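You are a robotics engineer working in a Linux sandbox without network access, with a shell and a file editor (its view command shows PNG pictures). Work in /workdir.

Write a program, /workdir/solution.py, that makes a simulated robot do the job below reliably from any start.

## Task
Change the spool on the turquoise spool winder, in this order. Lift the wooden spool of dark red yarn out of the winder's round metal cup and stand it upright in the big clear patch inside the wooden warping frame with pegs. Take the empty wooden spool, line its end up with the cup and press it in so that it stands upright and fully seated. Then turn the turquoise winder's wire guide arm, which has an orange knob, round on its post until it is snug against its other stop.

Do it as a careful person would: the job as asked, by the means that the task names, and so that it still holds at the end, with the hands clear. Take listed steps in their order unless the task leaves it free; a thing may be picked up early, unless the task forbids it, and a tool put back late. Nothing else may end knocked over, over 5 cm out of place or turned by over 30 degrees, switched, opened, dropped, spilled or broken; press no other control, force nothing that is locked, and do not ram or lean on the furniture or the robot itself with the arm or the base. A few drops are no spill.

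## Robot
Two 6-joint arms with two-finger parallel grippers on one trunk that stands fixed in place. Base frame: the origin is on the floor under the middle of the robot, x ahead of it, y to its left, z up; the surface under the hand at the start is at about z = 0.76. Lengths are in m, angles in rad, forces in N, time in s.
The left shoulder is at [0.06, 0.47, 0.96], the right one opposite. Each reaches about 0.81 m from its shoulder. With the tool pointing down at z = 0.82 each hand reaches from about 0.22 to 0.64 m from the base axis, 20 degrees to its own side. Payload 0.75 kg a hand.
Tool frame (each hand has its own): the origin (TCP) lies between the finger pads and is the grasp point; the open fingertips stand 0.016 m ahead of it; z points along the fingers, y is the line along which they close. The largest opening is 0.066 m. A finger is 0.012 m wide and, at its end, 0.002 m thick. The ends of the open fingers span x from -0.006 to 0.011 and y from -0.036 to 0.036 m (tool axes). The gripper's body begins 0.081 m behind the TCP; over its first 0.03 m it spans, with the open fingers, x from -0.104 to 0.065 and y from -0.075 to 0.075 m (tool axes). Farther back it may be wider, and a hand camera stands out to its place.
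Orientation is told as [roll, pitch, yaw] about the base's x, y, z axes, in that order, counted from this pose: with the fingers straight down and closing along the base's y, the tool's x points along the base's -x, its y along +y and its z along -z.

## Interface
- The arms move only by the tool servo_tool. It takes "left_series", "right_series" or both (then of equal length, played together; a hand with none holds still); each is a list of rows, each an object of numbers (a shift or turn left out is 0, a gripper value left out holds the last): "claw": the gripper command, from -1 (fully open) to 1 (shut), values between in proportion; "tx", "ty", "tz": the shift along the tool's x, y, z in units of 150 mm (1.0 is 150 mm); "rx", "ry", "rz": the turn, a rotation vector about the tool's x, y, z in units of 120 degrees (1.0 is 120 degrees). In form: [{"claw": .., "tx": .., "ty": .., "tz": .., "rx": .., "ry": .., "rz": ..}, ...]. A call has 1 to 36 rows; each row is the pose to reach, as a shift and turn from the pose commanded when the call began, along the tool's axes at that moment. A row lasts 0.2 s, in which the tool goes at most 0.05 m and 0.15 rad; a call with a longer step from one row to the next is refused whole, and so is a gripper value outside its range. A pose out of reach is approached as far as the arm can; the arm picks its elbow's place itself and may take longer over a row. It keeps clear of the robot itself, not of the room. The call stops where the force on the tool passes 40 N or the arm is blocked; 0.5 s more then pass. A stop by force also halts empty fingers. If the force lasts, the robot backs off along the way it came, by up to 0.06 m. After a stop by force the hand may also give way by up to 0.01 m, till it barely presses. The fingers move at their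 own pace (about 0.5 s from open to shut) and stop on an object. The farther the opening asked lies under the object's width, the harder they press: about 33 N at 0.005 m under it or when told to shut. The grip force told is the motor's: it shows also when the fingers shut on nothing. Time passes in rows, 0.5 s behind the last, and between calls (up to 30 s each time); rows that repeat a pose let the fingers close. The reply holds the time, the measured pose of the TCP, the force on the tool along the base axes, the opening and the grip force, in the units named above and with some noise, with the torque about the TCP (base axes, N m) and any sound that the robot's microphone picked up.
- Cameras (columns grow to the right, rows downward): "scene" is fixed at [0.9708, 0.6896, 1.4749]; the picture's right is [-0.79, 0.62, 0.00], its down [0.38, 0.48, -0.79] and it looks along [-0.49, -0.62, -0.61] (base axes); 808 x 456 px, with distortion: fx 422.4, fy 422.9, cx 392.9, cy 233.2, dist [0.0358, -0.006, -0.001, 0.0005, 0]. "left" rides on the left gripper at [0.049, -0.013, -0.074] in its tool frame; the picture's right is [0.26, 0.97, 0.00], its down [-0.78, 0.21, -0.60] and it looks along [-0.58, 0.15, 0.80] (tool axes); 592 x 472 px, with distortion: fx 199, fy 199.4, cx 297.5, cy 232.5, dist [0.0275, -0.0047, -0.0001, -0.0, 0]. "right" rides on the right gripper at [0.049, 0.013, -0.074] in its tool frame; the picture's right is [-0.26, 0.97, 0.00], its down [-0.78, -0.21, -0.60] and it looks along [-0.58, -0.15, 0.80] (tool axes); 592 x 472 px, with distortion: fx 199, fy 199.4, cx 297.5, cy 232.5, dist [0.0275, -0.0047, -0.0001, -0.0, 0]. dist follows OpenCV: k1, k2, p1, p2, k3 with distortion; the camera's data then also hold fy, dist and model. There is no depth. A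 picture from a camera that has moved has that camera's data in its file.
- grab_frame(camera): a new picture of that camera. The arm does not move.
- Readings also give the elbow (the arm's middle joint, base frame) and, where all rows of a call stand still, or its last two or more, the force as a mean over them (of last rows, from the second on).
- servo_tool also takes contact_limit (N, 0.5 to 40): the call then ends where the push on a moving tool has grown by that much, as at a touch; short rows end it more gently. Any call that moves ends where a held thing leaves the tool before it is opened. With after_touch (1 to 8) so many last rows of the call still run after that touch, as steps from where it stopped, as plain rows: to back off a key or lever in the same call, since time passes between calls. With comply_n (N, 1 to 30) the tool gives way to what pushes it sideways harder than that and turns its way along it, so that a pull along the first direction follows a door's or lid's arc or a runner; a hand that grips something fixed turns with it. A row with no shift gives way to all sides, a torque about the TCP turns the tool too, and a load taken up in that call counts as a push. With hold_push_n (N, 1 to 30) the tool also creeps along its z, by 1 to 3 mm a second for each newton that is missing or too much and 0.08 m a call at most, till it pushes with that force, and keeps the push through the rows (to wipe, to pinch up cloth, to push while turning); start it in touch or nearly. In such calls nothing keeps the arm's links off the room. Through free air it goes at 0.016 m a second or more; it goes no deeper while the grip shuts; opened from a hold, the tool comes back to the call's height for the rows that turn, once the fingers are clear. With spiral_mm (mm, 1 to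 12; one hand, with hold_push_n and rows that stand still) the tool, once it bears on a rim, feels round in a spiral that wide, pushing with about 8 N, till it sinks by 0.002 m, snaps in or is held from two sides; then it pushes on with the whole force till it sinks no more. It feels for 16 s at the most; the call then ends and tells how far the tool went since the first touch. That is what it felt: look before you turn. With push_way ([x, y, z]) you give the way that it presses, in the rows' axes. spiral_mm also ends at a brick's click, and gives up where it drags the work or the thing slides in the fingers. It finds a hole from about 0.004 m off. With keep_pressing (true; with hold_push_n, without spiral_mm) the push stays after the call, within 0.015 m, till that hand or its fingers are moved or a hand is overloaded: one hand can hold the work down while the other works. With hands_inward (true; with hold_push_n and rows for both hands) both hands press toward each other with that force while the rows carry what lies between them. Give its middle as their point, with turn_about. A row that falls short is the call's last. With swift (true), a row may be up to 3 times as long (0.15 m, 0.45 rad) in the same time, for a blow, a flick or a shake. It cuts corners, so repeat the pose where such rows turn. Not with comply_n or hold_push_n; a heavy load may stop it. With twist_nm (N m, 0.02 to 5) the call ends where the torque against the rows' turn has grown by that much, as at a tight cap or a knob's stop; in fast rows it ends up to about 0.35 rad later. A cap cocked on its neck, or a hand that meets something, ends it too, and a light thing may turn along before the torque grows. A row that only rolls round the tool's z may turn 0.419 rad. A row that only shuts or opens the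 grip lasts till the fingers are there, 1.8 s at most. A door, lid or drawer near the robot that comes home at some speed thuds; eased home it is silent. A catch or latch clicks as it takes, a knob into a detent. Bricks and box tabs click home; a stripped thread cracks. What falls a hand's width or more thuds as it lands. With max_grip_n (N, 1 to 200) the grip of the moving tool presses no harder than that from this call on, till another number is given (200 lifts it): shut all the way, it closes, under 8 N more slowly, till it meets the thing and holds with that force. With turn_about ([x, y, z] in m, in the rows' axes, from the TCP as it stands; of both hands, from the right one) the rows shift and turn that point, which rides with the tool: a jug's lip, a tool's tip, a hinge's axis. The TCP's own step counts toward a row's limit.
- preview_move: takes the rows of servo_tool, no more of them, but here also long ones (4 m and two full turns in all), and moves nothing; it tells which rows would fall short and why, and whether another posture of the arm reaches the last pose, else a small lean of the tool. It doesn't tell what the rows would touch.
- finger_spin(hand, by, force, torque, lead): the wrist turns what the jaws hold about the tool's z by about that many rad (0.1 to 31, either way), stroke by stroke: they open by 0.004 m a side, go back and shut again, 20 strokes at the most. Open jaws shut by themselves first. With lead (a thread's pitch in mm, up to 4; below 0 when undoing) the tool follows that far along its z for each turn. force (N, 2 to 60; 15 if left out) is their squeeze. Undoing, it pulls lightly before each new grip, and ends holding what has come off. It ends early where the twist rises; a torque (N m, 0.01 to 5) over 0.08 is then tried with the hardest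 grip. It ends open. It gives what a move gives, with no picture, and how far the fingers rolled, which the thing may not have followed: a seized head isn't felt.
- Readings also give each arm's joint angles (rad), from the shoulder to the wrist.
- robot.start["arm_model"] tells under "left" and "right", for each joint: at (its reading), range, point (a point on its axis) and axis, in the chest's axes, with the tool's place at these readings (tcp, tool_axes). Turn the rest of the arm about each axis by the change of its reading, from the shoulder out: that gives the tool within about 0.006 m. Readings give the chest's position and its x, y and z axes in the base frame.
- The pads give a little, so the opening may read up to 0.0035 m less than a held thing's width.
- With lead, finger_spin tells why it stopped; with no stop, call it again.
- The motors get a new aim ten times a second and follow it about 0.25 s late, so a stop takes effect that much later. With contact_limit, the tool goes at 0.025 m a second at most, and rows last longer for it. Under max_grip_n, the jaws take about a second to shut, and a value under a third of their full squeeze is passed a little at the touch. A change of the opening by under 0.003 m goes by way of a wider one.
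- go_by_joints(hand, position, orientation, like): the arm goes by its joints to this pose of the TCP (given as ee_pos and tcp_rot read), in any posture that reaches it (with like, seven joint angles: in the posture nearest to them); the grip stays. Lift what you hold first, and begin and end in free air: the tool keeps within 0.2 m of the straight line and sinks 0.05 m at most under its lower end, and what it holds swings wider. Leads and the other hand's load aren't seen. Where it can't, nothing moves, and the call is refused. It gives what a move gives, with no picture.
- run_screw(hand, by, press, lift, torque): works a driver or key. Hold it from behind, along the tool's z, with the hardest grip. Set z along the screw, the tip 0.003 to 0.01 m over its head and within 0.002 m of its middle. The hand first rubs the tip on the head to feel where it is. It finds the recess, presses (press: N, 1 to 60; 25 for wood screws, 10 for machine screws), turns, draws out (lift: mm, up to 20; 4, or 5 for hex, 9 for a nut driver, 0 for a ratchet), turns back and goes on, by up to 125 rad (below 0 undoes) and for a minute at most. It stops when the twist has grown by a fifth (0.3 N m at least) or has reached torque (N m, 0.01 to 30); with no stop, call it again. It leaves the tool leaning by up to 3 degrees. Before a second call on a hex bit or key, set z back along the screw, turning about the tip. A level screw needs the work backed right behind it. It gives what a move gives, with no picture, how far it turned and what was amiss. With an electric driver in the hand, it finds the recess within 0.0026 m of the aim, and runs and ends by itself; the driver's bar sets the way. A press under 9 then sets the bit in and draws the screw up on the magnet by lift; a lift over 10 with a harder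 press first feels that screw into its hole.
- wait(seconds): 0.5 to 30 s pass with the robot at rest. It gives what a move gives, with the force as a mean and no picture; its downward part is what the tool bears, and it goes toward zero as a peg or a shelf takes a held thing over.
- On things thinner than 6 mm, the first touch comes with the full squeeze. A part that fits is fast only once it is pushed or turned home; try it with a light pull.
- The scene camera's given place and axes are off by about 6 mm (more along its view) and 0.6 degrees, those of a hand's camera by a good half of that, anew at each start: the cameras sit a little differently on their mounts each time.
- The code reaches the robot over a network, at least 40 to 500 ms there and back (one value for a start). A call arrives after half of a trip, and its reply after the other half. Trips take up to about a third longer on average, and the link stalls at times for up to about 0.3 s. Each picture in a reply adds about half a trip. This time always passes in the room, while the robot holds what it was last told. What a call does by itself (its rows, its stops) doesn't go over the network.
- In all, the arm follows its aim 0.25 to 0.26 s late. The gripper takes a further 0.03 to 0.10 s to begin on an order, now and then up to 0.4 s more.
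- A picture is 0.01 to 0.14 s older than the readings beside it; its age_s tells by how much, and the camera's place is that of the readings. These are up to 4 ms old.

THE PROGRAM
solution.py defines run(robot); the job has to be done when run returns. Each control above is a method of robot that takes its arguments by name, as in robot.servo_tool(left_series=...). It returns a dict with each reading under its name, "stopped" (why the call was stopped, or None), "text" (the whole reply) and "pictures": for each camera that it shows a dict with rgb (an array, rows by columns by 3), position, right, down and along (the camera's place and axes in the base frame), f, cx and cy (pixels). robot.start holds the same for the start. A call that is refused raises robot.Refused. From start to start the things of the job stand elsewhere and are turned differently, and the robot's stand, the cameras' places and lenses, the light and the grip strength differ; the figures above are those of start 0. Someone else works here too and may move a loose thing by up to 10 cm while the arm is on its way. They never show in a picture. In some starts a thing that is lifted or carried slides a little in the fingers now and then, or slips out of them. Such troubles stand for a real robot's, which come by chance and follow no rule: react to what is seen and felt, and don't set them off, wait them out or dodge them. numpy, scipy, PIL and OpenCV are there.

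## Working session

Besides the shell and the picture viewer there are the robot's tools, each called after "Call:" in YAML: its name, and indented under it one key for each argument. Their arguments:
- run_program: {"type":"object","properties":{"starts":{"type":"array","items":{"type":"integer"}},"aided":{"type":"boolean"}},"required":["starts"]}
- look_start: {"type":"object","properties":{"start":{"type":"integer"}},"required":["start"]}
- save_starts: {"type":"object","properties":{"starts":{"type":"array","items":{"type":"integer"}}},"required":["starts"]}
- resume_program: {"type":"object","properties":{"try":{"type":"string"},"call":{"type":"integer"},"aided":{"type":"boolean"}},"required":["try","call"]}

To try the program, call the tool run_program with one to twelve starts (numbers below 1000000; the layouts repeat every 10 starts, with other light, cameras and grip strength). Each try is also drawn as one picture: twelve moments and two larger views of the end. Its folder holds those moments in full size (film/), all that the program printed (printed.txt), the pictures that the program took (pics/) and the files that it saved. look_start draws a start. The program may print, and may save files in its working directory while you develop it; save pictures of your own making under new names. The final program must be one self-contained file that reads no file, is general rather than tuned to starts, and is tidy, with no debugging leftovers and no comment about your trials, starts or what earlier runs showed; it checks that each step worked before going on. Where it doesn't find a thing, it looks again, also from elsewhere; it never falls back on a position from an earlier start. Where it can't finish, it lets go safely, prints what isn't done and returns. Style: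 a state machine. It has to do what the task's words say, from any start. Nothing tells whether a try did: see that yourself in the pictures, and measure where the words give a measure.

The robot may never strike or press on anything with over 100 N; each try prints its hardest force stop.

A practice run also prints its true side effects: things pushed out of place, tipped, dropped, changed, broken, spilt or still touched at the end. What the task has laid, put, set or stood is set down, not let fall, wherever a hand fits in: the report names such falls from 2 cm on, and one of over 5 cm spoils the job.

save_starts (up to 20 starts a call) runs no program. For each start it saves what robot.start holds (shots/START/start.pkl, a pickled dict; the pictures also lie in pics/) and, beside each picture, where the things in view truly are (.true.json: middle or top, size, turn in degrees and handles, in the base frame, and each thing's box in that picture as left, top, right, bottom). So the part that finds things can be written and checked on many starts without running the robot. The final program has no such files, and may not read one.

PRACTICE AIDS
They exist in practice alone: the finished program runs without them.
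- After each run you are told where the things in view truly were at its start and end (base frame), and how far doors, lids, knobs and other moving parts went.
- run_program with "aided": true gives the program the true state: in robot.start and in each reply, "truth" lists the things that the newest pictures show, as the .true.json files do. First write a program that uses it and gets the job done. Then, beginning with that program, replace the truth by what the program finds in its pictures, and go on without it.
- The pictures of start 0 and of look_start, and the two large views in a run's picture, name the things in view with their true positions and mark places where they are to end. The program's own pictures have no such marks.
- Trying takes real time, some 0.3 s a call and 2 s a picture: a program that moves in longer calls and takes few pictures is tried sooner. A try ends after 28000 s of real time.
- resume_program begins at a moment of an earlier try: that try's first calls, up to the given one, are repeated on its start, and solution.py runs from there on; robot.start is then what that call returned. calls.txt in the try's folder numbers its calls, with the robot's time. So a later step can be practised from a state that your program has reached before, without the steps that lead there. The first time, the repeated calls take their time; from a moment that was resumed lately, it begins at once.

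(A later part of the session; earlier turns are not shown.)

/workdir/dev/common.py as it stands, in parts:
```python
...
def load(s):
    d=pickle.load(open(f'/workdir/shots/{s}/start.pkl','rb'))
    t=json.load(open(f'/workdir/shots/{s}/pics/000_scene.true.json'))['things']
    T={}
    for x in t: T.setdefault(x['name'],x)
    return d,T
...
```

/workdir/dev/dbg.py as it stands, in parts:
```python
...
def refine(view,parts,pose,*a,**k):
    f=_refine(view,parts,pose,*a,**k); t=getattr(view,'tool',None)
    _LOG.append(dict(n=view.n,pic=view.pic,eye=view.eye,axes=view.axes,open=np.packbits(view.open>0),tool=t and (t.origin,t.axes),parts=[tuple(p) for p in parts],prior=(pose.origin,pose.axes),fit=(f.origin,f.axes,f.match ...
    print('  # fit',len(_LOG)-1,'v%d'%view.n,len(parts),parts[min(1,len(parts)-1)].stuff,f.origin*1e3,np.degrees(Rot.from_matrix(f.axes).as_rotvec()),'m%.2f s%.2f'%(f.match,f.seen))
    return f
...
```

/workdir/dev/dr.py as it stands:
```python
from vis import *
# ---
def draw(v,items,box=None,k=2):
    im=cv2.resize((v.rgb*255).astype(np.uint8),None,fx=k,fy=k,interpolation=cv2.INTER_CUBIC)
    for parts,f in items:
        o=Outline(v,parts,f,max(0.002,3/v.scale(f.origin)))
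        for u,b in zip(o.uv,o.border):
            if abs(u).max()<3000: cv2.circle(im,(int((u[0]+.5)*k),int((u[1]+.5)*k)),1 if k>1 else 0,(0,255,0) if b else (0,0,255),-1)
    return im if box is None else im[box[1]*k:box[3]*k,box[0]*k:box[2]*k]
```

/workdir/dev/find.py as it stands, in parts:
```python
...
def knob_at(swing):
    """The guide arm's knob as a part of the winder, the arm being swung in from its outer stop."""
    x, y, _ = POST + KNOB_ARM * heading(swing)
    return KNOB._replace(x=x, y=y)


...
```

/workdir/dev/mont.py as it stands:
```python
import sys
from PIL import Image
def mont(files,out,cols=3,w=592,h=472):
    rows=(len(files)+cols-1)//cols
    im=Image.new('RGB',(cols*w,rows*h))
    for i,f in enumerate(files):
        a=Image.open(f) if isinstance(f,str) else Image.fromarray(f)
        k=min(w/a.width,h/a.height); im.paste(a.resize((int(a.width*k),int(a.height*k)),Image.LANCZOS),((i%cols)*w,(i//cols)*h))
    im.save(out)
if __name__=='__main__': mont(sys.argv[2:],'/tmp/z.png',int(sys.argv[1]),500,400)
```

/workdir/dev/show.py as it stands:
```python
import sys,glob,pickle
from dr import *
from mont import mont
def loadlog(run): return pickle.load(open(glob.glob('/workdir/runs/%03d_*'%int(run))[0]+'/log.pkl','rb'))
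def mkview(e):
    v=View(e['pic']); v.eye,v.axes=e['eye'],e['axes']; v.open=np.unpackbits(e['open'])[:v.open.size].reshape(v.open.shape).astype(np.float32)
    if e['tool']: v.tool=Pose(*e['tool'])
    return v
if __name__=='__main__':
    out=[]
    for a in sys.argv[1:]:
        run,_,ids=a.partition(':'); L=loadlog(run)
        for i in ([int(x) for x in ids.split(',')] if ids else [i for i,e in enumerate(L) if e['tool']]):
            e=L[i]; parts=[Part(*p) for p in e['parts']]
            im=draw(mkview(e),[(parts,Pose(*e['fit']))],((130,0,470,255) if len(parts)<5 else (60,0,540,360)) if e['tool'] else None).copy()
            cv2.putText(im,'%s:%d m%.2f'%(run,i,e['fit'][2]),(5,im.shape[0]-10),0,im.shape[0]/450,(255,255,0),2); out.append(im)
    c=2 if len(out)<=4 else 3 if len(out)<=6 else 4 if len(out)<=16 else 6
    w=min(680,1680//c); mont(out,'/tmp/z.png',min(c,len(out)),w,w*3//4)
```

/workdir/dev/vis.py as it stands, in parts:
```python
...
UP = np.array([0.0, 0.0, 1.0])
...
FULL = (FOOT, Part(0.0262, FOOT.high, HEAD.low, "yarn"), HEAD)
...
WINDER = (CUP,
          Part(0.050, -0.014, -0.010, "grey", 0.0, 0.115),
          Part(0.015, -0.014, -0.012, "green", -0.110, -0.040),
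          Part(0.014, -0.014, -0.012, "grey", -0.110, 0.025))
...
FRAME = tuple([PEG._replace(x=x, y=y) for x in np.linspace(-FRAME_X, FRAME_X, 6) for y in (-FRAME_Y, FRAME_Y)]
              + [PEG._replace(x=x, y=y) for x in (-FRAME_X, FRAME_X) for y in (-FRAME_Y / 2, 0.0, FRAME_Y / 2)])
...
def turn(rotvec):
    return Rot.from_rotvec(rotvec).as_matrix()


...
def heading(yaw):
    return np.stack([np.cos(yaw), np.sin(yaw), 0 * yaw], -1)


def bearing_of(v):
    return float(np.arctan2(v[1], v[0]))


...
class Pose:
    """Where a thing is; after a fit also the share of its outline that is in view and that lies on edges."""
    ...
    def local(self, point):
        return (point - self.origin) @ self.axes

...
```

```bash
cd /workdir/dev; sed -e 's/ e\[0.391, 0.205, 0.811\]\/0//; s/ g0.0//; s/ f\[0.48, -0.08, 0.887\]\/0//; s/  */ /g; s/^ # //' ../runs/004_start0/trace.txt | head -84; python3 show.py 4:2,3,4,5,6,7,8,9,10,11,12,13,14,15,16,17,18,19,20,21,24,25,26,27
```

```text
fit 0 v3 8 grey [478.5 -86.9 836. ] [-0. 0. -0.2] m0.88 s1.00
fit 1 v3 3 wood [389. 196.6 760. ] [0. 0. 0.] m1.00 s1.00
r t6.8 [ 301.3 -418.9 1097.4] lead [-1.3 -1.1 2.6] F [10. 3. 9.] w66.1/0 
l t9.4 [ 398. 18.3 1022.8] lead [ 2.4 -1.3 -6.8] F [-4. 4. 3.] w66.1/0 
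fit 2 v6 8 yarn [489.3 -70.3 826.5] [ 4.4 -4.3 -4.1] m0.60 s1.00
skew left [ 3.3 -0.9 -6.5] -> [480.6 -79.7 827.1] mount [0.2 2.2 2.8]
l t14.0 [ 567.1 362.3 1036.2] lead [3.3 0.9 3.8] F [-13. 3. -4.] w66.1/0 
fit 3 v7 18 wood [840. 187.7 753.6] [ 0.1 0.6 -0.1] m0.38 s0.73
skew left [ 3.2 -1.5 -6.5] -> [843.1 187.7 756.6] mount [0.2 2.2 2.8]
patch [757.1 307.7 756.6]
l t18.5 [429. -8.8 999.6] lead [ 0.8 -4.5 -1.5] F [-10. 13. -1.] w66.1/0 
fit 4 v8 8 yarn [477.1 -86.1 828.1] [-0.4 -0.4 -3.7] m0.85 s0.64
skew left [ 0.6 -0.8 -8.9] -> [480.5 -81.9 827.3] mount [0.2 2.2 2.8]
l t21.6 [457.4 -58.4 957.3] lead [ 3.3 -1. -2.3] F [-12. 16. 0.] w66.1/0 
l t22.8 [460.2 -56.9 957.6] lead [ 3.1 0.9 -3.4] F [-12. 14. -2.] w66.1/0 
l t24.0 [461. -55.5 956.8] lead [ 1.3 2.3 -3.7] F [-0. -0. 2.] w66.1/0 
fit 5 v9 8 yarn [477.3 -83.4 827.4] [-0.1 0.2 1.3] m0.90 s0.46
skew left [ 1.6 -0.9 -7.7] -> [477. -83.6 827.4] mount [0.2 2.2 2.8]
l t26.7 [477.8 -83.1 927.5] lead [-0.4 -1. -3.6] F [-11. 17. 0.] w66.1/0 
l t27.9 [477.2 -83.9 927.9] lead [-0.2 -1.1 -3.8] F [-10. 14. 1.] w66.1/0 
fit 6 v10 8 yarn [479. -83.5 828.3] [-0.4 -0.7 -0.2] m0.82 s0.36
skew left [ 1.9 -0.1 -8. ] -> [477.7 -82.8 828.3] mount [0.2 2.2 2.8]
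l t30.2 [477.9 -85.2 927.7] lead [ 0.6 1.3 -3. ] F [ 4. -6. 5.] w66.1/0 
l t31.4 [477.9 -83.7 924.3] lead [0.8 1.7 1.3] F [ 6. -8. 4.] w66.1/0 
l t32.6 [477.7 -83.5 923.8] lead [1.1 1.9 6.1] F [ 1. -2. -1.] w66.1/0 
l t33.8 [477.3 -83.3 923.2] lead [ 1.9 1.9 11.5] F [ 8. -14. 1.] w66.1/0 
l t35.0 [477.6 -83. 923.2] lead [ 2.4 1.7 16.8] F [ 6. -9. -4.] w66.1/0 
l t36.2 [478.2 -82.7 923.8] lead [ 2.2 1.1 20.8] F [ 9. -11. -4.] w66.1/0 
l t37.4 [480. -82.3 924.4] lead [ 0.3 0.1 20.2] F [ 16. -20. -2.] w66.1/0 
l t39.0 [480.1 -82.2 924.5] lead [ 0.2 -0. 20.1] F [ 14. -20. 1.] w53.8/33 f[0.481, -0.079, 0.888]/1
fit 7 v11 8 yarn [478.5 -83.4 829.9] [-1.9 -1.4 -0.2] m0.67 s0.30
head in tool [-0.7 -1.5 -6. ]
l t41.5 [478.7 -81.2 924.7] lead [ 1.6 -1. 27.9] F [-2. 2. -7.] w53.8/32 f[0.48, -0.078, 0.888]/1
l t42.9 [478.8 -81.1 927.5] lead [ 1.5 -1.1 33.1] F [ -1. -0. -10.] w53.8/32 f[0.48, -0.078, 0.891]/2
l t44.3 [478.6 -80.7 933.2] lead [ 1.7 -1.5 35.4] F [ 1. -0. -10.] w53.8/33 f[0.479, -0.078, 0.897]/2
l t45.7 [479.6 -82. 942.3] lead [ 0.7 -0.2 34.3] F [ 1. -2. -10.] w53.8/33 f[0.48, -0.079, 0.906]/2
l t46.7 [480.1 -85. 968.6] lead [ 1.2 -0. 4.7] F [-12. 18. -5.] w53.8/33 f[0.479, -0.082, 0.932]/2
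fit 8 v12 3 yarn [475.6 -85. 874.5] [-0.2 0.9 -0.9] m0.80 s0.60
head in tool [-1.5 -0.5 -3.9] [-42.7 1. -38.1]
l t52.2 [ 561.7 351.3 1014.4] lead [ 2.7 1.9 18. ] F [-2. -1. -8.] w53.8/32 f[0.559, 0.357, 0.976]/3
fit 9 v13 3 yarn [555.7 350.7 919.5] [-0.3 2.5 38.8] m0.76 s0.60
head in tool [-1.2 0.1 -4.4] [-42.6 1.5 -38.3]
fit 10 v14 18 wood [840.9 187.8 748.7] [ 0. 1.9 -1. ] m0.29 s0.78
skew left [ 0.8 -1.9 -8.4] -> [852.2 192.7 758. ] mount [0.2 2.2 2.8]
l t58.1 [766.4 312. 917.9] lead [2.2 0.2 5.8] F [-32. 8. -3.] w53.3/31 f[0.76, 0.318, 0.88]/5
l t59.3 [769.1 312.5 914.5] lead [ 1.8 -0.2 4.9] F [-19. 6. 0.] w53.3/31 f[0.763, 0.319, 0.876]/4
l t61.8 [769.7 310.8 868.6] lead [0.7 1.2 0.1] F [ 5. -2. 4.] w53.3/31 f[0.765, 0.319, 0.83]/3
fit 11 v15 3 yarn [766.4 307.3 774.3] [-2.5 0.1 39.3] m0.74 s0.58
head in tool [-0.9 -0.2 -6.4] [-42. 3.7 -38.7]
l t63.8 [769.5 310.9 862.1] lead [0.9 1.1 2.6] F [-4. 1. 4.] w53.3/30 f[0.765, 0.318, 0.824]/3
l t65.0 [769.9 310.4 861.7] lead [ 0.5 1.6 -1. ] F [5. 1. 5.] w53.3/31 f[0.766, 0.318, 0.823]/3
l t66.2 [769.7 310.3 855.9] lead [0.7 1.7 0.8] F [0. 0. 4.] w53.3/31 f[0.765, 0.318, 0.818]/3
l t67.4 [769.6 310.2 853.1] lead [ 0.8 1.8 -0.4] F [ 5. -0. 6.] w53.3/31 f[0.765, 0.318, 0.815]/3
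l t68.6 [770.1 310.1 851.4] lead [ 0.3 1.9 -2.7] F [ 3. -1. 6.] w53.3/31 f[0.766, 0.318, 0.813]/3
l t69.8 [770.9 309.7 851.2] lead [-0.5 2.3 -6.5] F [-1. 1. 8.] w53.3/31 f[0.766, 0.318, 0.813]/3
l t71.0 [771.3 309.5 851.1] lead [ -0.9 2.5 -10.4] F [-10. 3. 9.] w53.3/31 f[0.767, 0.318, 0.813]/3
fit 12 v16 3 yarn [768.7 305.9 757.6] [-2.5 -1.3 39.2] m0.73 s0.55
head in tool [-0.4 -1.2 -8.1] [-42. 2.9 -38.8]
l t73.3 [771.6 309.5 850.9] lead [-0.3 0. 0.2] F [-11. 3. 4.] w53.3/31 f[0.767, 0.318, 0.813]/3
l t74.9 [770.9 308.3 850.1] lead [0.4 1.2 1. ] F [-10. 2. 3.] w66.1/0 f[0.765, 0.315, 0.812]/1
fit 13 v17 3 yarn [767.6 305. 755.4] [-0.9 -1.5 39.2] m0.77 s0.66
head in tool [ 0. -3.5 -6.8] [-42.5 0.5 -38.4]
l t77.4 [766.8 308.3 881.2] lead [ 4.5 1.2 39.9] F [ 1. -1. -9.] w66.1/0 f[0.765, 0.315, 0.812]/1
l t79.1 [676.5 330.7 987.2] lead [-2.6 1.5 23.9] F [21. -7. 1.] w66.1/0 f[0.765, 0.315, 0.812]/1
fit 14 v18 3 yarn [766.6 307.9 754.8] [-0.2 0.2 -0. ] m0.97 s0.82
l t81.8 [ 482.2 375.7 1022.4] lead [-3.1 1.8 8.7] F [14. -4. -2.] w66.1/0 f[0.765, 0.315, 0.812]/1
l t84.0 [331.5 260.6 935.7] lead [-5.5 -4.4 -4.7] F [ 7. -5. 1.] w66.1/0 {'left hand out of reach, approached as far as the arm can': "row 7 (row 7: the arm can't take that pose from this posture; short by 0.007 m and 0.017 rad)"} f[0.765, 0.315, 0.812]/1
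fit 15 v19 3 wood [387.2 197.8 753.6] [-0.5 0.4 -0. ] m0.82 s0.90
skew left [ 0.3 -1.8 -7.9] -> [388.4 199.5 753.4] mount [0.2 2.2 2.8]
l t85.6 [331.6 259.3 936.4] lead [ 26.1 -43.9 -58.5] F [ 0. -1. 5.] w66.1/0 {'left hand out of reach, approached as far as the arm can': "row 1 (row 1: the arm can't take that pose from this posture; short by 0.008 m and 0.0 rad)"} f[0.765, 0.315, 0.812]/1
l t86.6 [331.8 259. 936.3] lead [ 32.4 -60.8 -69.7] F [-4. 3. 6.] w66.1/0 {'left hand out of reach, approached as far as the arm can': "row 1 (row 1: the arm can't take that pose from this posture; short by 0.01 m and 0.0 rad)"} f[0.765, 0.315, 0.812]/1
l t87.8 [330.7 258.5 934.8] lead [ 33.5 -60.3 -68.2] F [-8. 6. -1.] w66.1/0 f[0.765, 0.315, 0.812]/1
l t89.0 [330.9 258.3 935.1] lead [ 33.3 -60.1 -68.5] F [-8. 6. -0.] w66.1/0 f[0.765, 0.315, 0.812]/1
l t90.2 [330.9 258.1 935.2] lead [ 33.3 -59.9 -68.6] F [-4. 4. 1.] w66.1/0 f[0.765, 0.315, 0.812]/1
l t91.5 [331. 258. 935.2] lead [ 33.2 -59.8 -68.6] F [-5. 4. 1.] w66.1/0 f[0.765, 0.315, 0.812]/1
l t92.7 [330.1 259. 934.2] lead [ 34.1 -60.8 -67.6] F [-9. 6. -2.] w66.1/0 f[0.765, 0.315, 0.812]/1
fit 16 v20 3 wood [388.8 199.4 753.7] [-0.1 -0.2 -0. ] m0.81 s0.93
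skew left [ 0.4 -1.6 -7.9] -> [388.2 199.8 753.4] mount [0.2 2.2 2.8]
l t95.1 [355.4 237.4 904.9] lead [ 35.4 -60.6 -67.2] F [-8. 8. 4.] w66.1/0 f[0.765, 0.315, 0.812]/1
l t96.3 [359.6 236.8 908.3] lead [ 31.2 -60. -70.6] F [-0. 2. 7.] w66.1/0 f[0.765, 0.315, 0.812]/1
l t97.6 [356.9 236.8 905.8] lead [ 33.9 -60. -68.1] F [-9. 6. 1.] w66.1/0 f[0.765, 0.315, 0.812]/1
l t98.8 [357.1 236.7 906. ] lead [ 33.7 -59.9 -68.3] F [-9. 6. 0.] w66.1/0 f[0.765, 0.315, 0.812]/1
l t100.0 [357.4 236.5 906.1] lead [ 33.4 -59.7 -68.4] F [-7. 6. 1.] w66.1/0 f[0.765, 0.315, 0.812]/1
l t101.2 [358.1 236.1 906.9] lead [ 32.7 -59.3 -69.2] F [-4. 3. 7.] w66.1/0 f[0.765, 0.315, 0.812]/1
```

View /tmp/z.png

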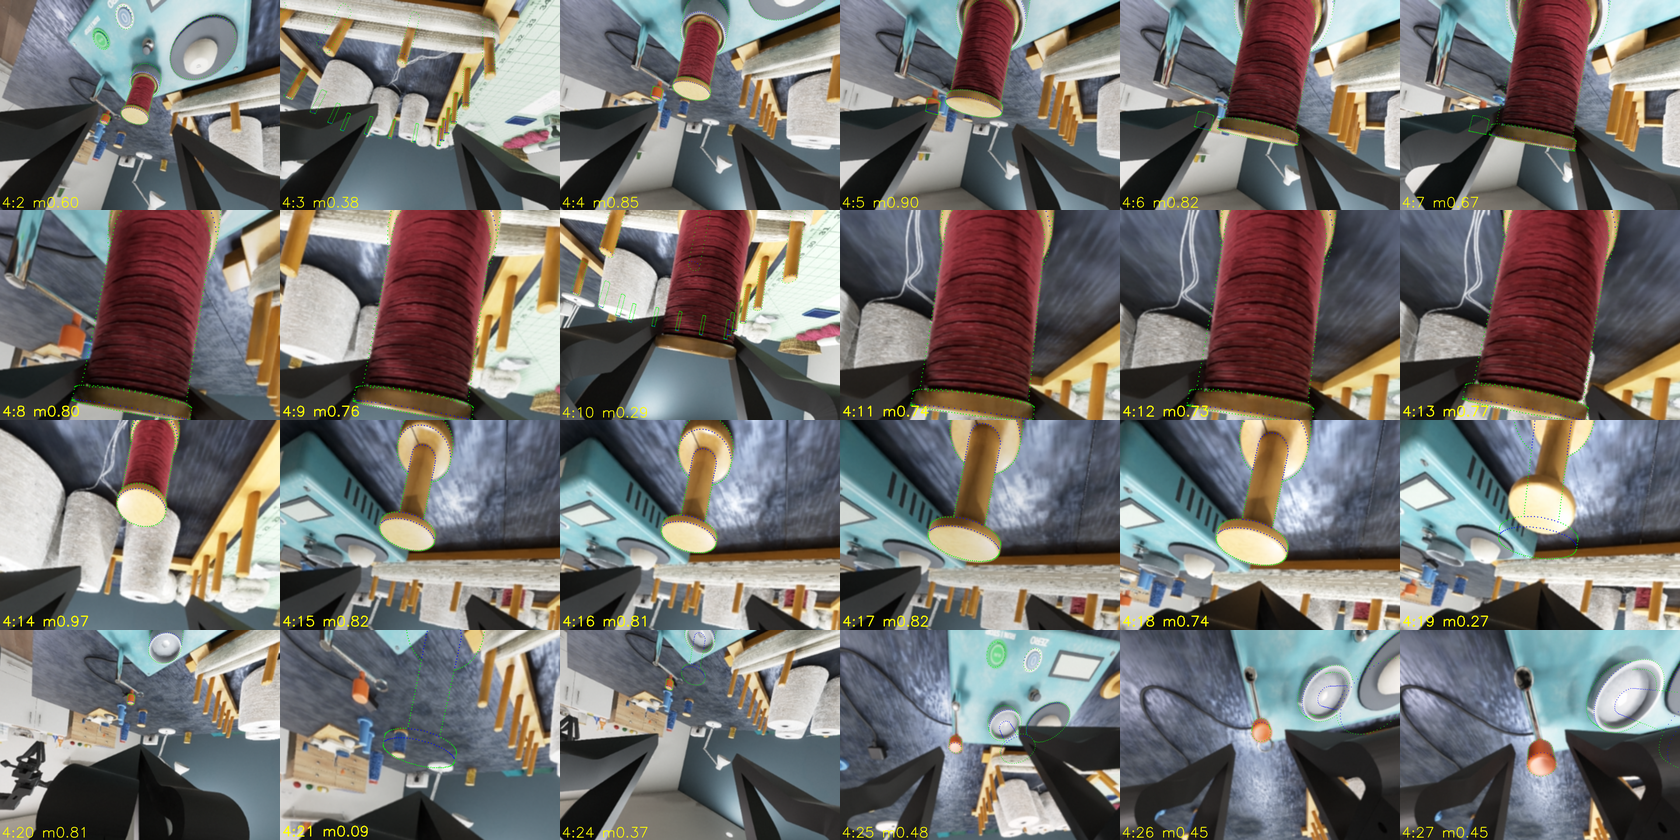

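```bash
cd /workdir/dev; sed -e 's/ e\[0.391, 0.205, 0.811\]\/0//; s/ f\[.*\]\/1//; s/  */ /g; s/^ # //' ../runs/004_start0/trace.txt | tail -15; cat > kin.py <<'EOF'
from vis import *
# ---
FINGERS_DOWN = np.diag([-1.0, 1.0, -1.0])
SH=np.array([0.06,0.47,0.96]); L1,L2,L3=0.3059,0.3000,0.1997
def ik(p,tilt,roll=0.0):
    d=np.array(p)-SH; r=np.hypot(d[0],d[1])-L3*np.sin(tilt); z=d[2]+L3*np.cos(tilt)
    b=np.arccos(np.clip((r*r+z*z-L1*L1-L2*L2)/(2*L1*L2),-1,1)); e=np.arctan2(z,r)+np.arctan2(L2*np.sin(b),L1+L2*np.cos(b))
    return np.array([bearing_of(d),e,-b,tilt-np.pi/2-e+b,roll])
def fk(q):
    a=np.cumsum(q[1:4]); L=np.array([L1,L2,L3])
    return Pose(SH+heading(q[0])*(L@np.cos(a))+UP*(L@np.sin(a)),turn(q[0]*UP)@turn([0,-a[2]-np.pi/2,0])@FINGERS_DOWN@turn(q[4]*UP))
def rd(r):
    j=r['left_joint angles']; return np.array([-j[0],1.3749-j[1],0.196-j[3],-j[5],-j[6]])
EOF
cat > ex.py <<'EOF'
# ---
import pickle
def run(robot):
    log=[]
    robot.servo_tool(right_series=[{'ty':-0.3*k} for k in range(1,7)] if robot.start['right_ee_pos'][1]>-0.4 else [{'ty':0.0}])
    q=ik([0.36,0.15,1.08],0.4); P=fk(q)
    r=robot.go_by_joints(hand='left',position=P.origin.tolist(),orientation=Rot.from_matrix(P.axes@FINGERS_DOWN).as_euler('xyz').tolist(),like=robot.start['left_joint angles'])
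    print(r['clock'],q,rd(r),r['left_joint angles'],r['stopped'])
    st=[P,np.array([0.36,0.15,1.08,0.4,0])]
    def go(x,pace=0.03):
        x=np.array(x,float); n=int(max(np.linalg.norm((x-st[1])[:3])/pace,np.abs(x-st[1])[3:].max()/0.08))+1; rows=[]
        for t in np.arange(1,n+1)/n:
            y=st[1]+t*(x-st[1]); q=ik(y[:3],y[3],y[4]); P=fk(q)
            rows.append(dict(zip(('tx','ty','tz','rx','ry','rz'),np.r_[st[0].local(P.origin)/0.15,Rot.from_matrix(st[0].axes.T@P.axes).as_rotvec()/np.radians(120)].tolist())))
        y=x-0.05*(x-st[1]); r=robot.servo_tool(left_series=rows); st[:]=[P,x]
        log.append((q,q-ik(y[:3],y[3],y[4]),{k:v for k,v in r.items() if k not in('truth','pictures')}))
        if r['stopped'] or 'reach' in r['text']: print(r['text'])
    for yaw,rad in ((-0.85,0.45),(-0.85,0.6),(-0.85,0.7),(0.3,0.72),(-0.3,0.33),(-0.6,0.42)):
        c=np.r_[SH[:2]+rad*heading(yaw)[:2],0.99 if yaw<-0.8 else 0.93,0.87,0.1]; u=np.r_[heading(yaw),0,0]; z=np.array([0,0,1.,0,0]); v=np.r_[heading(yaw+1.57),0,5]
        go(c-0.05*u+0.07*z if rad<0.65 else c-0.12*u+0.08*z)
        for d in (0*u,-0.03*u,0*u,-0.04*u+0.04*z,-0.04*u,-0.04*u+0.06*z,0*u,0.02*v,0*u,0.04*z,0*u): go(c+d,0.015)
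        go(c-(0.15 if rad>0.65 else 0)*u+0.1*z)
    pickle.dump(log,open('log.pkl','wb'))
EOF
python3 - <<'EOF'
def body(f): s=open('/workdir/dev/'+f).read(); return s.split('# ---\n',1)[-1].strip('\n')
open('/workdir/solution.py','w').write('\n\n\n'.join(map(body,['vis.py','kin.py','ex.py']))+'\n')
EOF
```

```text
r t170.4 [ 477.2 -192.8 932. ] lead [ 0.6 0. -2.3] F [-16. -12. -4.] w45.0/0 g0.0
r t171.6 [ 478.2 -191.7 929.4] lead [ 1. -0.6 -3.1] F [-17. -12. -4.] w45.0/0 g0.0
fit 27 v33 8 wood [481.1 -89.1 836.5] [-1.7 0.2 -1.3] m0.45 s0.51
r t175.4 [ 478.8 -190.7 929. ] lead [ 0.4 -1.6 -2.7] F [-15. -10. -0.] w21.8/10 g1.0
r t178.8 [ 453.7 -151.9 927.7] lead [-3.8 5. 0.9] F [13. 8. 10.] w21.4/10 g62.9
r t179.9 [ 450.4 -150.3 927.6] lead [-4.5 5.1 1. ] F [10. 4. 7.] w21.4/10 g67.7
r t181.0 [ 447. -149.2 927.4] lead [-5.3 5.3 1.2] F [13. 8. 10.] w21.4/10 g72.3
r t182.0 [ 445. -148.8 926.9] lead [-7.6 5.9 1.7] F [16. 9. 7.] w21.6/10 {'heard': 'click'} g75.0
r t183.0 [ 444.7 -149.9 926.5] lead [-11.6 7.6 2.1] F [24. 10. 6.] w21.4/10 g75.0
r t184.5 [ 444.9 -149.6 926.5] lead [-0.2 -0.3 0. ] F [-6. -5. -1.] w21.2/10 g75.0
r t186.2 [ 444.6 -149.5 926.5] lead [ 0.1 -0.4 0. ] F [-6. -6. -1.] w40.3/0 g75.0
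r t188.2 [ 443.9 -150.1 977.5] lead [ 0.8 0.2 19. ] F [-1. 1. -8.] w40.3/0 g75.0
fit 28 v34 8 wood [472.9 -97.6 831.1] [-3.4 4.7 -1.3] m0.56 s0.83
r t191.6 [ 430.2 -166.7 1004.8] lead [-2.9 -1.1 13.5] F [16. 12. 1.] w66.1/0 g75.0
fit 29 v35 8 wood [474.7 -93.3 833.4] [-1.6 2.8 -1. ] m0.47 s0.67
```

Call:
run_program:
  starts: [0,1,2]
  aided: true

```text
start 0: the program ran to its end; ended at 132 s after 80 calls; force stops 0; side effects: none; picture: runs/005_start0/film.png
truly, at the start (base frame, m): full spool middle [0.48, -0.08, 0.887], turned -90.0 degrees; space inside the warping board top [0.75, 0.32, 0.76], turned -90.0 degrees; empty spool middle [0.391, 0.205, 0.811], turned -180.0 degrees; spool winder chuck top [0.48, -0.08, 0.836], turned -90.0 degrees; spool winder guide arm middle [0.455, -0.185, 0.89], turned to 0.0 degrees (shut 0.0, open 75.0); spool winder run key middle [0.37, -0.12, 0.824], slid to -0.0 (shut 0.0, open 0.002); counter zero key middle [0.37, -0.055, 0.824], slid to -0.0 (shut 0.0, open 0.002); spool winder chuck middle [0.48, -0.08, 0.835], turned to -0.0 degrees (shut 0.0, open 360.0); spool winder middle [0.44, -0.05, 0.808], turned -90.0 degrees
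truly, at the end (base frame, m): full spool middle [0.48, -0.08, 0.887], turned -90.0 degrees; space inside the warping board top [0.75, 0.32, 0.76], turned -90.0 degrees; empty spool middle [0.391, 0.205, 0.811], turned -180.0 degrees; spool winder chuck top [0.48, -0.08, 0.836], turned -90.0 degrees; spool winder guide arm middle [0.455, -0.185, 0.89], turned to 0.0 degrees (shut 0.0, open 75.0); taut yarn hank middle [0.626, 0.2, 0.813], turned -90.0 degrees; counter zero key middle [0.37, -0.055, 0.824], slid to -0.0 (shut 0.0, open 0.002); spool winder middle [0.44, -0.05, 0.808], turned -90.0 degrees; spool winder chuck middle [0.48, -0.08, 0.835], turned to -0.0 degrees (shut 0.0, open 360.0); spool winder cord middle [0.479, -0.358, 0.769]; spool winder run key middle [0.37, -0.12, 0.824], slid to -0.0 (shut 0.0, open 0.002); yarn snippet middle [0.738, 0.305, 0.761]; yarn end middle [0.756, 0.307, 0.77]; yarn end middle [0.762, 0.332, 0.769]
truly, parts that move: spool winder guide arm turns from 0 (shut) to 75 (open) degrees: 0 at the start, 0 to 0 on the way, 0 at the end; spool winder run key slides from 0 (shut) to 2 (open) mm: -0 at the start, -0 to -0 on the way, -0 at the end; counter zero key slides from 0 (shut) to 2 (open) mm: -0 at the start, -0 to -0 on the way, -0 at the end; spool winder chuck turns from 0 (shut) to 360 (open) degrees: -0 at the start, -0 to -0 on the way, -0 at the end
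3.7 [-0.81764505  1.37038512 -1.35652291 -1.18465854  0.        ] [-0.82    1.3299 -1.349  -1.197  -0.003 ] [0.82, 0.045, 0.0, 1.545, 0.0, 1.197, 0.003] None

start 1: the program ran to its end; ended at 115 s after 80 calls; force stops 0; side effects: none; picture: runs/005_start1/film.png
truly, at the start (base frame, m): full spool middle [0.43, -0.08, 0.887], turned -90.0 degrees; space inside the warping board top [0.7, 0.32, 0.76], turned -90.0 degrees; empty spool middle [0.319, 0.22, 0.811], turned -79.0 degrees; spool winder chuck top [0.43, -0.08, 0.836], turned -90.0 degrees; spool winder guide arm middle [0.405, -0.185, 0.89], turned to 0.0 degrees (shut 0.0, open 75.0); spool winder run key middle [0.32, -0.12, 0.824], slid to -0.0 (shut 0.0, open 0.002); counter zero key middle [0.32, -0.055, 0.824], slid to -0.0 (shut 0.0, open 0.002); spool winder chuck middle [0.43, -0.08, 0.835], turned to -0.0 degrees (shut 0.0, open 360.0); spool winder middle [0.39, -0.05, 0.808], turned -90.0 degrees; taut yarn hank middle [0.576, 0.2, 0.813], turned -90.0 degrees; spool winder cord middle [0.429, -0.358, 0.769]
truly, at the end (base frame, m): full spool middle [0.43, -0.08, 0.887], turned -90.0 degrees; space inside the warping board top [0.7, 0.32, 0.76], turned -90.0 degrees; empty spool middle [0.319, 0.22, 0.811], turned -79.0 degrees; spool winder chuck top [0.43, -0.08, 0.836], turned -90.0 degrees; spool winder guide arm middle [0.405, -0.185, 0.89], turned to 0.0 degrees (shut 0.0, open 75.0); taut yarn hank middle [0.576, 0.2, 0.813], turned -90.0 degrees; spool winder cord middle [0.429, -0.358, 0.769]; counter zero key middle [0.32, -0.055, 0.824], slid to -0.0 (shut 0.0, open 0.002); spool winder middle [0.39, -0.05, 0.808], turned -90.0 degrees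; spool winder chuck middle [0.43, -0.08, 0.835], turned to -0.0 degrees (shut 0.0, open 360.0); spool winder run key middle [0.32, -0.12, 0.824], slid to -0.0 (shut 0.0, open 0.002); yarn snippet middle [0.688, 0.305, 0.761]; yarn end middle [0.706, 0.307, 0.77]; yarn end middle [0.712, 0.332, 0.769]; spool winder plug middle [0.573, -0.42, 0.78], turned -88.0 degrees; yarn cone middle [0.786, 0.079, 0.847], turned -90.0 degrees
truly, parts that move: spool winder guide arm turns from 0 (shut) to 75 (open) degrees: 0 at the start, 0 to 0 on the way, 0 at the end; spool winder run key slides from 0 (shut) to 2 (open) mm: -0 at the start, -0 to -0 on the way, -0 at the end; counter zero key slides from 0 (shut) to 2 (open) mm: -0 at the start, -0 to -0 on the way, -0 at the end; spool winder chuck turns from 0 (shut) to 360 (open) degrees: -0 at the start, -0 to -0 on the way, -0 at the end
3.4 [-0.81764505  1.37038512 -1.35652291 -1.18465854  0.        ] [-0.822   1.3349 -1.354  -1.194  -0.005 ] [0.822, 0.04, 0.0, 1.55, -0.002, 1.194, 0.005] None

start 2: the program ran to its end; ended at 135 s after 80 calls; force stops 0; side effects: none; picture: runs/005_start2/film.png
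truly, at the start (base frame, m): full spool middle [0.43, -0.08, 0.887], turned -90.0 degrees; space inside the warping board top [0.7, 0.32, 0.76], turned -90.0 degrees; empty spool middle [0.319, 0.213, 0.811], turned 25.0 degrees; spool winder chuck top [0.43, -0.08, 0.836], turned -90.0 degrees; spool winder guide arm middle [0.405, -0.185, 0.89], turned to 0.0 degrees (shut 0.0, open 75.0); spool winder run key middle [0.32, -0.12, 0.824], slid to -0.0 (shut 0.0, open 0.002); counter zero key middle [0.32, -0.055, 0.824], slid to -0.0 (shut 0.0, open 0.002); spool winder chuck middle [0.43, -0.08, 0.835], turned to -0.0 degrees (shut 0.0, open 360.0); spool winder middle [0.39, -0.05, 0.808], turned -90.0 degrees; spool winder cord middle [0.429, -0.358, 0.769]; taut yarn hank middle [0.576, 0.2, 0.813], turned -90.0 degrees
truly, at the end (base frame, m): full spool middle [0.43, -0.08, 0.887], turned -90.0 degrees; space inside the warping board top [0.7, 0.32, 0.76], turned -90.0 degrees; empty spool middle [0.319, 0.213, 0.811], turned 25.0 degrees; spool winder chuck top [0.43, -0.08, 0.836], turned -90.0 degrees; spool winder guide arm middle [0.405, -0.185, 0.89], turned to 0.0 degrees (shut 0.0, open 75.0); taut yarn hank middle [0.576, 0.2, 0.813], turned -90.0 degrees; spool winder cord middle [0.429, -0.358, 0.769]; counter zero key middle [0.32, -0.055, 0.824], slid to -0.0 (shut 0.0, open 0.002); spool winder middle [0.39, -0.05, 0.808], turned -90.0 degrees; spool winder chuck middle [0.43, -0.08, 0.835], turned to -0.0 degrees (shut 0.0, open 360.0); spool winder plug middle [0.573, -0.42, 0.78], turned -88.0 degrees; spool winder run key middle [0.32, -0.12, 0.824], slid to -0.0 (shut 0.0, open 0.002); yarn snippet middle [0.688, 0.305, 0.761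]; yarn end middle [0.706, 0.307, 0.77]; yarn end middle [0.712, 0.332, 0.769]; yarn cone middle [0.786, 0.079, 0.847], turned -90.0 degrees
truly, parts that move: spool winder guide arm turns from 0 (shut) to 75 (open) degrees: 0 at the start, 0 to 0 on the way, 0 at the end; spool winder run key slides from 0 (shut) to 2 (open) mm: -0 at the start, -0 to -0 on the way, -0 at the end; counter zero key slides from 0 (shut) to 2 (open) mm: -0 at the start, -0 to -0 on the way, -0 at the end; spool winder chuck turns from 0 (shut) to 360 (open) degrees: -0 at the start, -0 to -0 on the way, -0 at the end; yarn scale tare button slides from 0 (shut) to 2 (open) mm: -0 at the start, -0 to -0 on the way, -0 at the end
3.7 [-0.81764505  1.37038512 -1.35652291 -1.18465854  0.        ] [-0.82    1.3349 -1.354  -1.194  -0.002 ] [0.82, 0.04, 0.0, 1.55, -0.003, 1.194, 0.002] None
```

```bash
cd /workdir/dev; cat > t2.py <<'EOF'
from kin import *
import pickle
np.set_printoptions(precision=1,suppress=True,linewidth=200)
for s in range(3):
    L=pickle.load(open(f'../runs/005_start{s}/log.pkl','rb'))
    q=np.array([l[0] for l in L]); dq=np.array([l[1] for l in L]); m=np.array([rd(l[2]) for l in L]); lead=q-m; mv=np.diff(m,axis=0,prepend=m[:1])
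    e=np.array([fk(a).origin-l[2]['left_ee_pos'] for a,l in zip(m,L)]); print('fk err',e.mean(0)*1e3,e.std(0)*1e3,'j4',np.abs([l[2]['left_joint angles'][4] for l in L]).max())
    r=np.array([np.hypot(*(fk(a).origin-SH)[:2]) for a in m])
    tau=[]
    for a,l in zip(m,L):
        F=np.array(l[2]['left_wrist_force']); T=np.array(l[2]['left_torque']); P=fk(a); row=[]
        for j in range(5):
            Q=fk(a+1e-5*np.eye(5)[j]); row.append(-(F@(Q.origin-P.origin)+T@Rot.from_matrix(Q.axes@P.axes.T).as_rotvec())/1e-5)
        tau.append(row)
    tau=np.array(tau)
    for j in range(5):
        o='j%d'%j
        for sg in (1,-1):
            k=(sg*dq[:,j]>0.0005)&(sg*mv[:,j]>0.01)
            c=np.polyfit(r[k]-0.5,lead[k,j]*1e3,1); o+=' | %+d: %.1f %+.1f*(r-.5) sd %.1f n%d'%(sg,c[1],c[0],np.std(np.polyval(c,r[k]-.5)-lead[k,j]*1e3),k.sum())
        A=np.c_[lead[:,j],r-0.5,np.ones(len(r))]; c=np.linalg.lstsq(A,tau[:,j],rcond=None)[0]
        print(o,'| K %.0f, neutral %.1f %+.1f sd %.2f'%(c[0],-c[2]/c[0]*1e3,-c[1]/c[0]*1e3,np.std(A@c-tau[:,j])))
EOF
python3 t2.py
```

```text
fk err [0.2 0.1 0.1] [0.4 0.6 0.5] j4 0.054
j0 | +1: 2.9 -0.7*(r-.5) sd 1.7 n7 | -1: -3.9 +2.8*(r-.5) sd 1.5 n8 | K 37, neutral -2.0 -0.8 sd 0.39
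j1 | +1: 39.3 +86.8*(r-.5) sd 2.3 n28 | -1: -0.6 +28.7*(r-.5) sd 2.3 n27 | K 75, neutral 8.7 +12.3 sd 1.69
j2 | +1: 15.8 +1.6*(r-.5) sd 2.5 n33 | -1: -2.4 +0.1*(r-.5) sd 2.8 n27 | K 354, neutral 5.4 -5.9 sd 1.37
j3 | +1: 9.8 -1.7*(r-.5) sd 3.1 n28 | -1: -2.6 +4.4*(r-.5) sd 2.5 n26 | K -58, neutral 8.8 +59.3 sd 1.86
j4 | +1: 14.3 -72.4*(r-.5) sd 19.6 n6 | -1: -10.2 +20.1*(r-.5) sd 10.2 n6 | K 1, neutral 0.5 +23.0 sd 0.06
fk err [0.1 0.1 0. ] [0.5 0.6 0.4] j4 0.101
j0 | +1: 3.3 -6.9*(r-.5) sd 1.6 n7 | -1: -3.8 -1.6*(r-.5) sd 2.2 n8 | K 25, neutral 1.9 -3.9 sd 0.41
j1 | +1: 37.9 +86.5*(r-.5) sd 3.7 n28 | -1: 0.2 +27.7*(r-.5) sd 2.3 n27 | K 73, neutral 8.7 +15.1 sd 1.95
j2 | +1: 16.0 +1.8*(r-.5) sd 3.5 n33 | -1: -3.1 -3.8*(r-.5) sd 4.4 n27 | K 354, neutral 5.2 -1.8 sd 1.73
j3 | +1: 11.3 -8.2*(r-.5) sd 3.0 n28 | -1: -1.9 -2.2*(r-.5) sd 3.8 n26 | K -44, neutral 12.3 +64.4 sd 2.00
j4 | +1: 20.3 -116.7*(r-.5) sd 11.9 n6 | -1: 9.3 -134.4*(r-.5) sd 10.9 n5 | K -0, neutral -246.5 -1288.0 sd 0.06
fk err [-0.2 -0.   0. ] [0.5 0.6 0.4] j4 0.11
j0 | +1: 2.1 -5.9*(r-.5) sd 1.5 n7 | -1: -2.9 +6.0*(r-.5) sd 2.3 n8 | K 6, neutral 5.7 -72.4 sd 0.38
j1 | +1: 36.4 +84.1*(r-.5) sd 4.2 n28 | -1: 0.7 +21.7*(r-.5) sd 3.5 n28 | K 74, neutral 7.2 +7.9 sd 1.90
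j2 | +1: 16.9 +13.6*(r-.5) sd 5.3 n33 | -1: -3.7 -3.3*(r-.5) sd 4.8 n27 | K 310, neutral 5.3 -2.0 sd 1.83
j3 | +1: 10.7 -4.4*(r-.5) sd 5.7 n28 | -1: -3.1 +6.8*(r-.5) sd 6.1 n26 | K -67, neutral 9.0 +53.9 sd 1.91
j4 | +1: 3.9 -36.7*(r-.5) sd 7.1 n5 | -1: 5.2 +3.7*(r-.5) sd 24.3 n6 | K 0, neutral 25.2 -270.8 sd 0.04
```

```bash
cd /workdir/dev; cat > t3.py <<'EOF'
from show import *
from find import *
L=loadlog(4); out=[]
W=WINDER+(knob_at(0.),)
for i,parts,box in ((2,FULL+W,(170,0,430,195)),(26,W,(230,0,490,195)),(27,W,(260,0,520,195)),(3,FRAME,(130,0,510,285))):
    v=mkview(L[i]); f=refine(v,parts,Pose(*L[i]['fit'])); out.append(draw(v,[(parts,f)],box,3))
mont(out,'/tmp/z.png',2,700,525)
EOF
python3 t3.py
```

```text
(no output)
```

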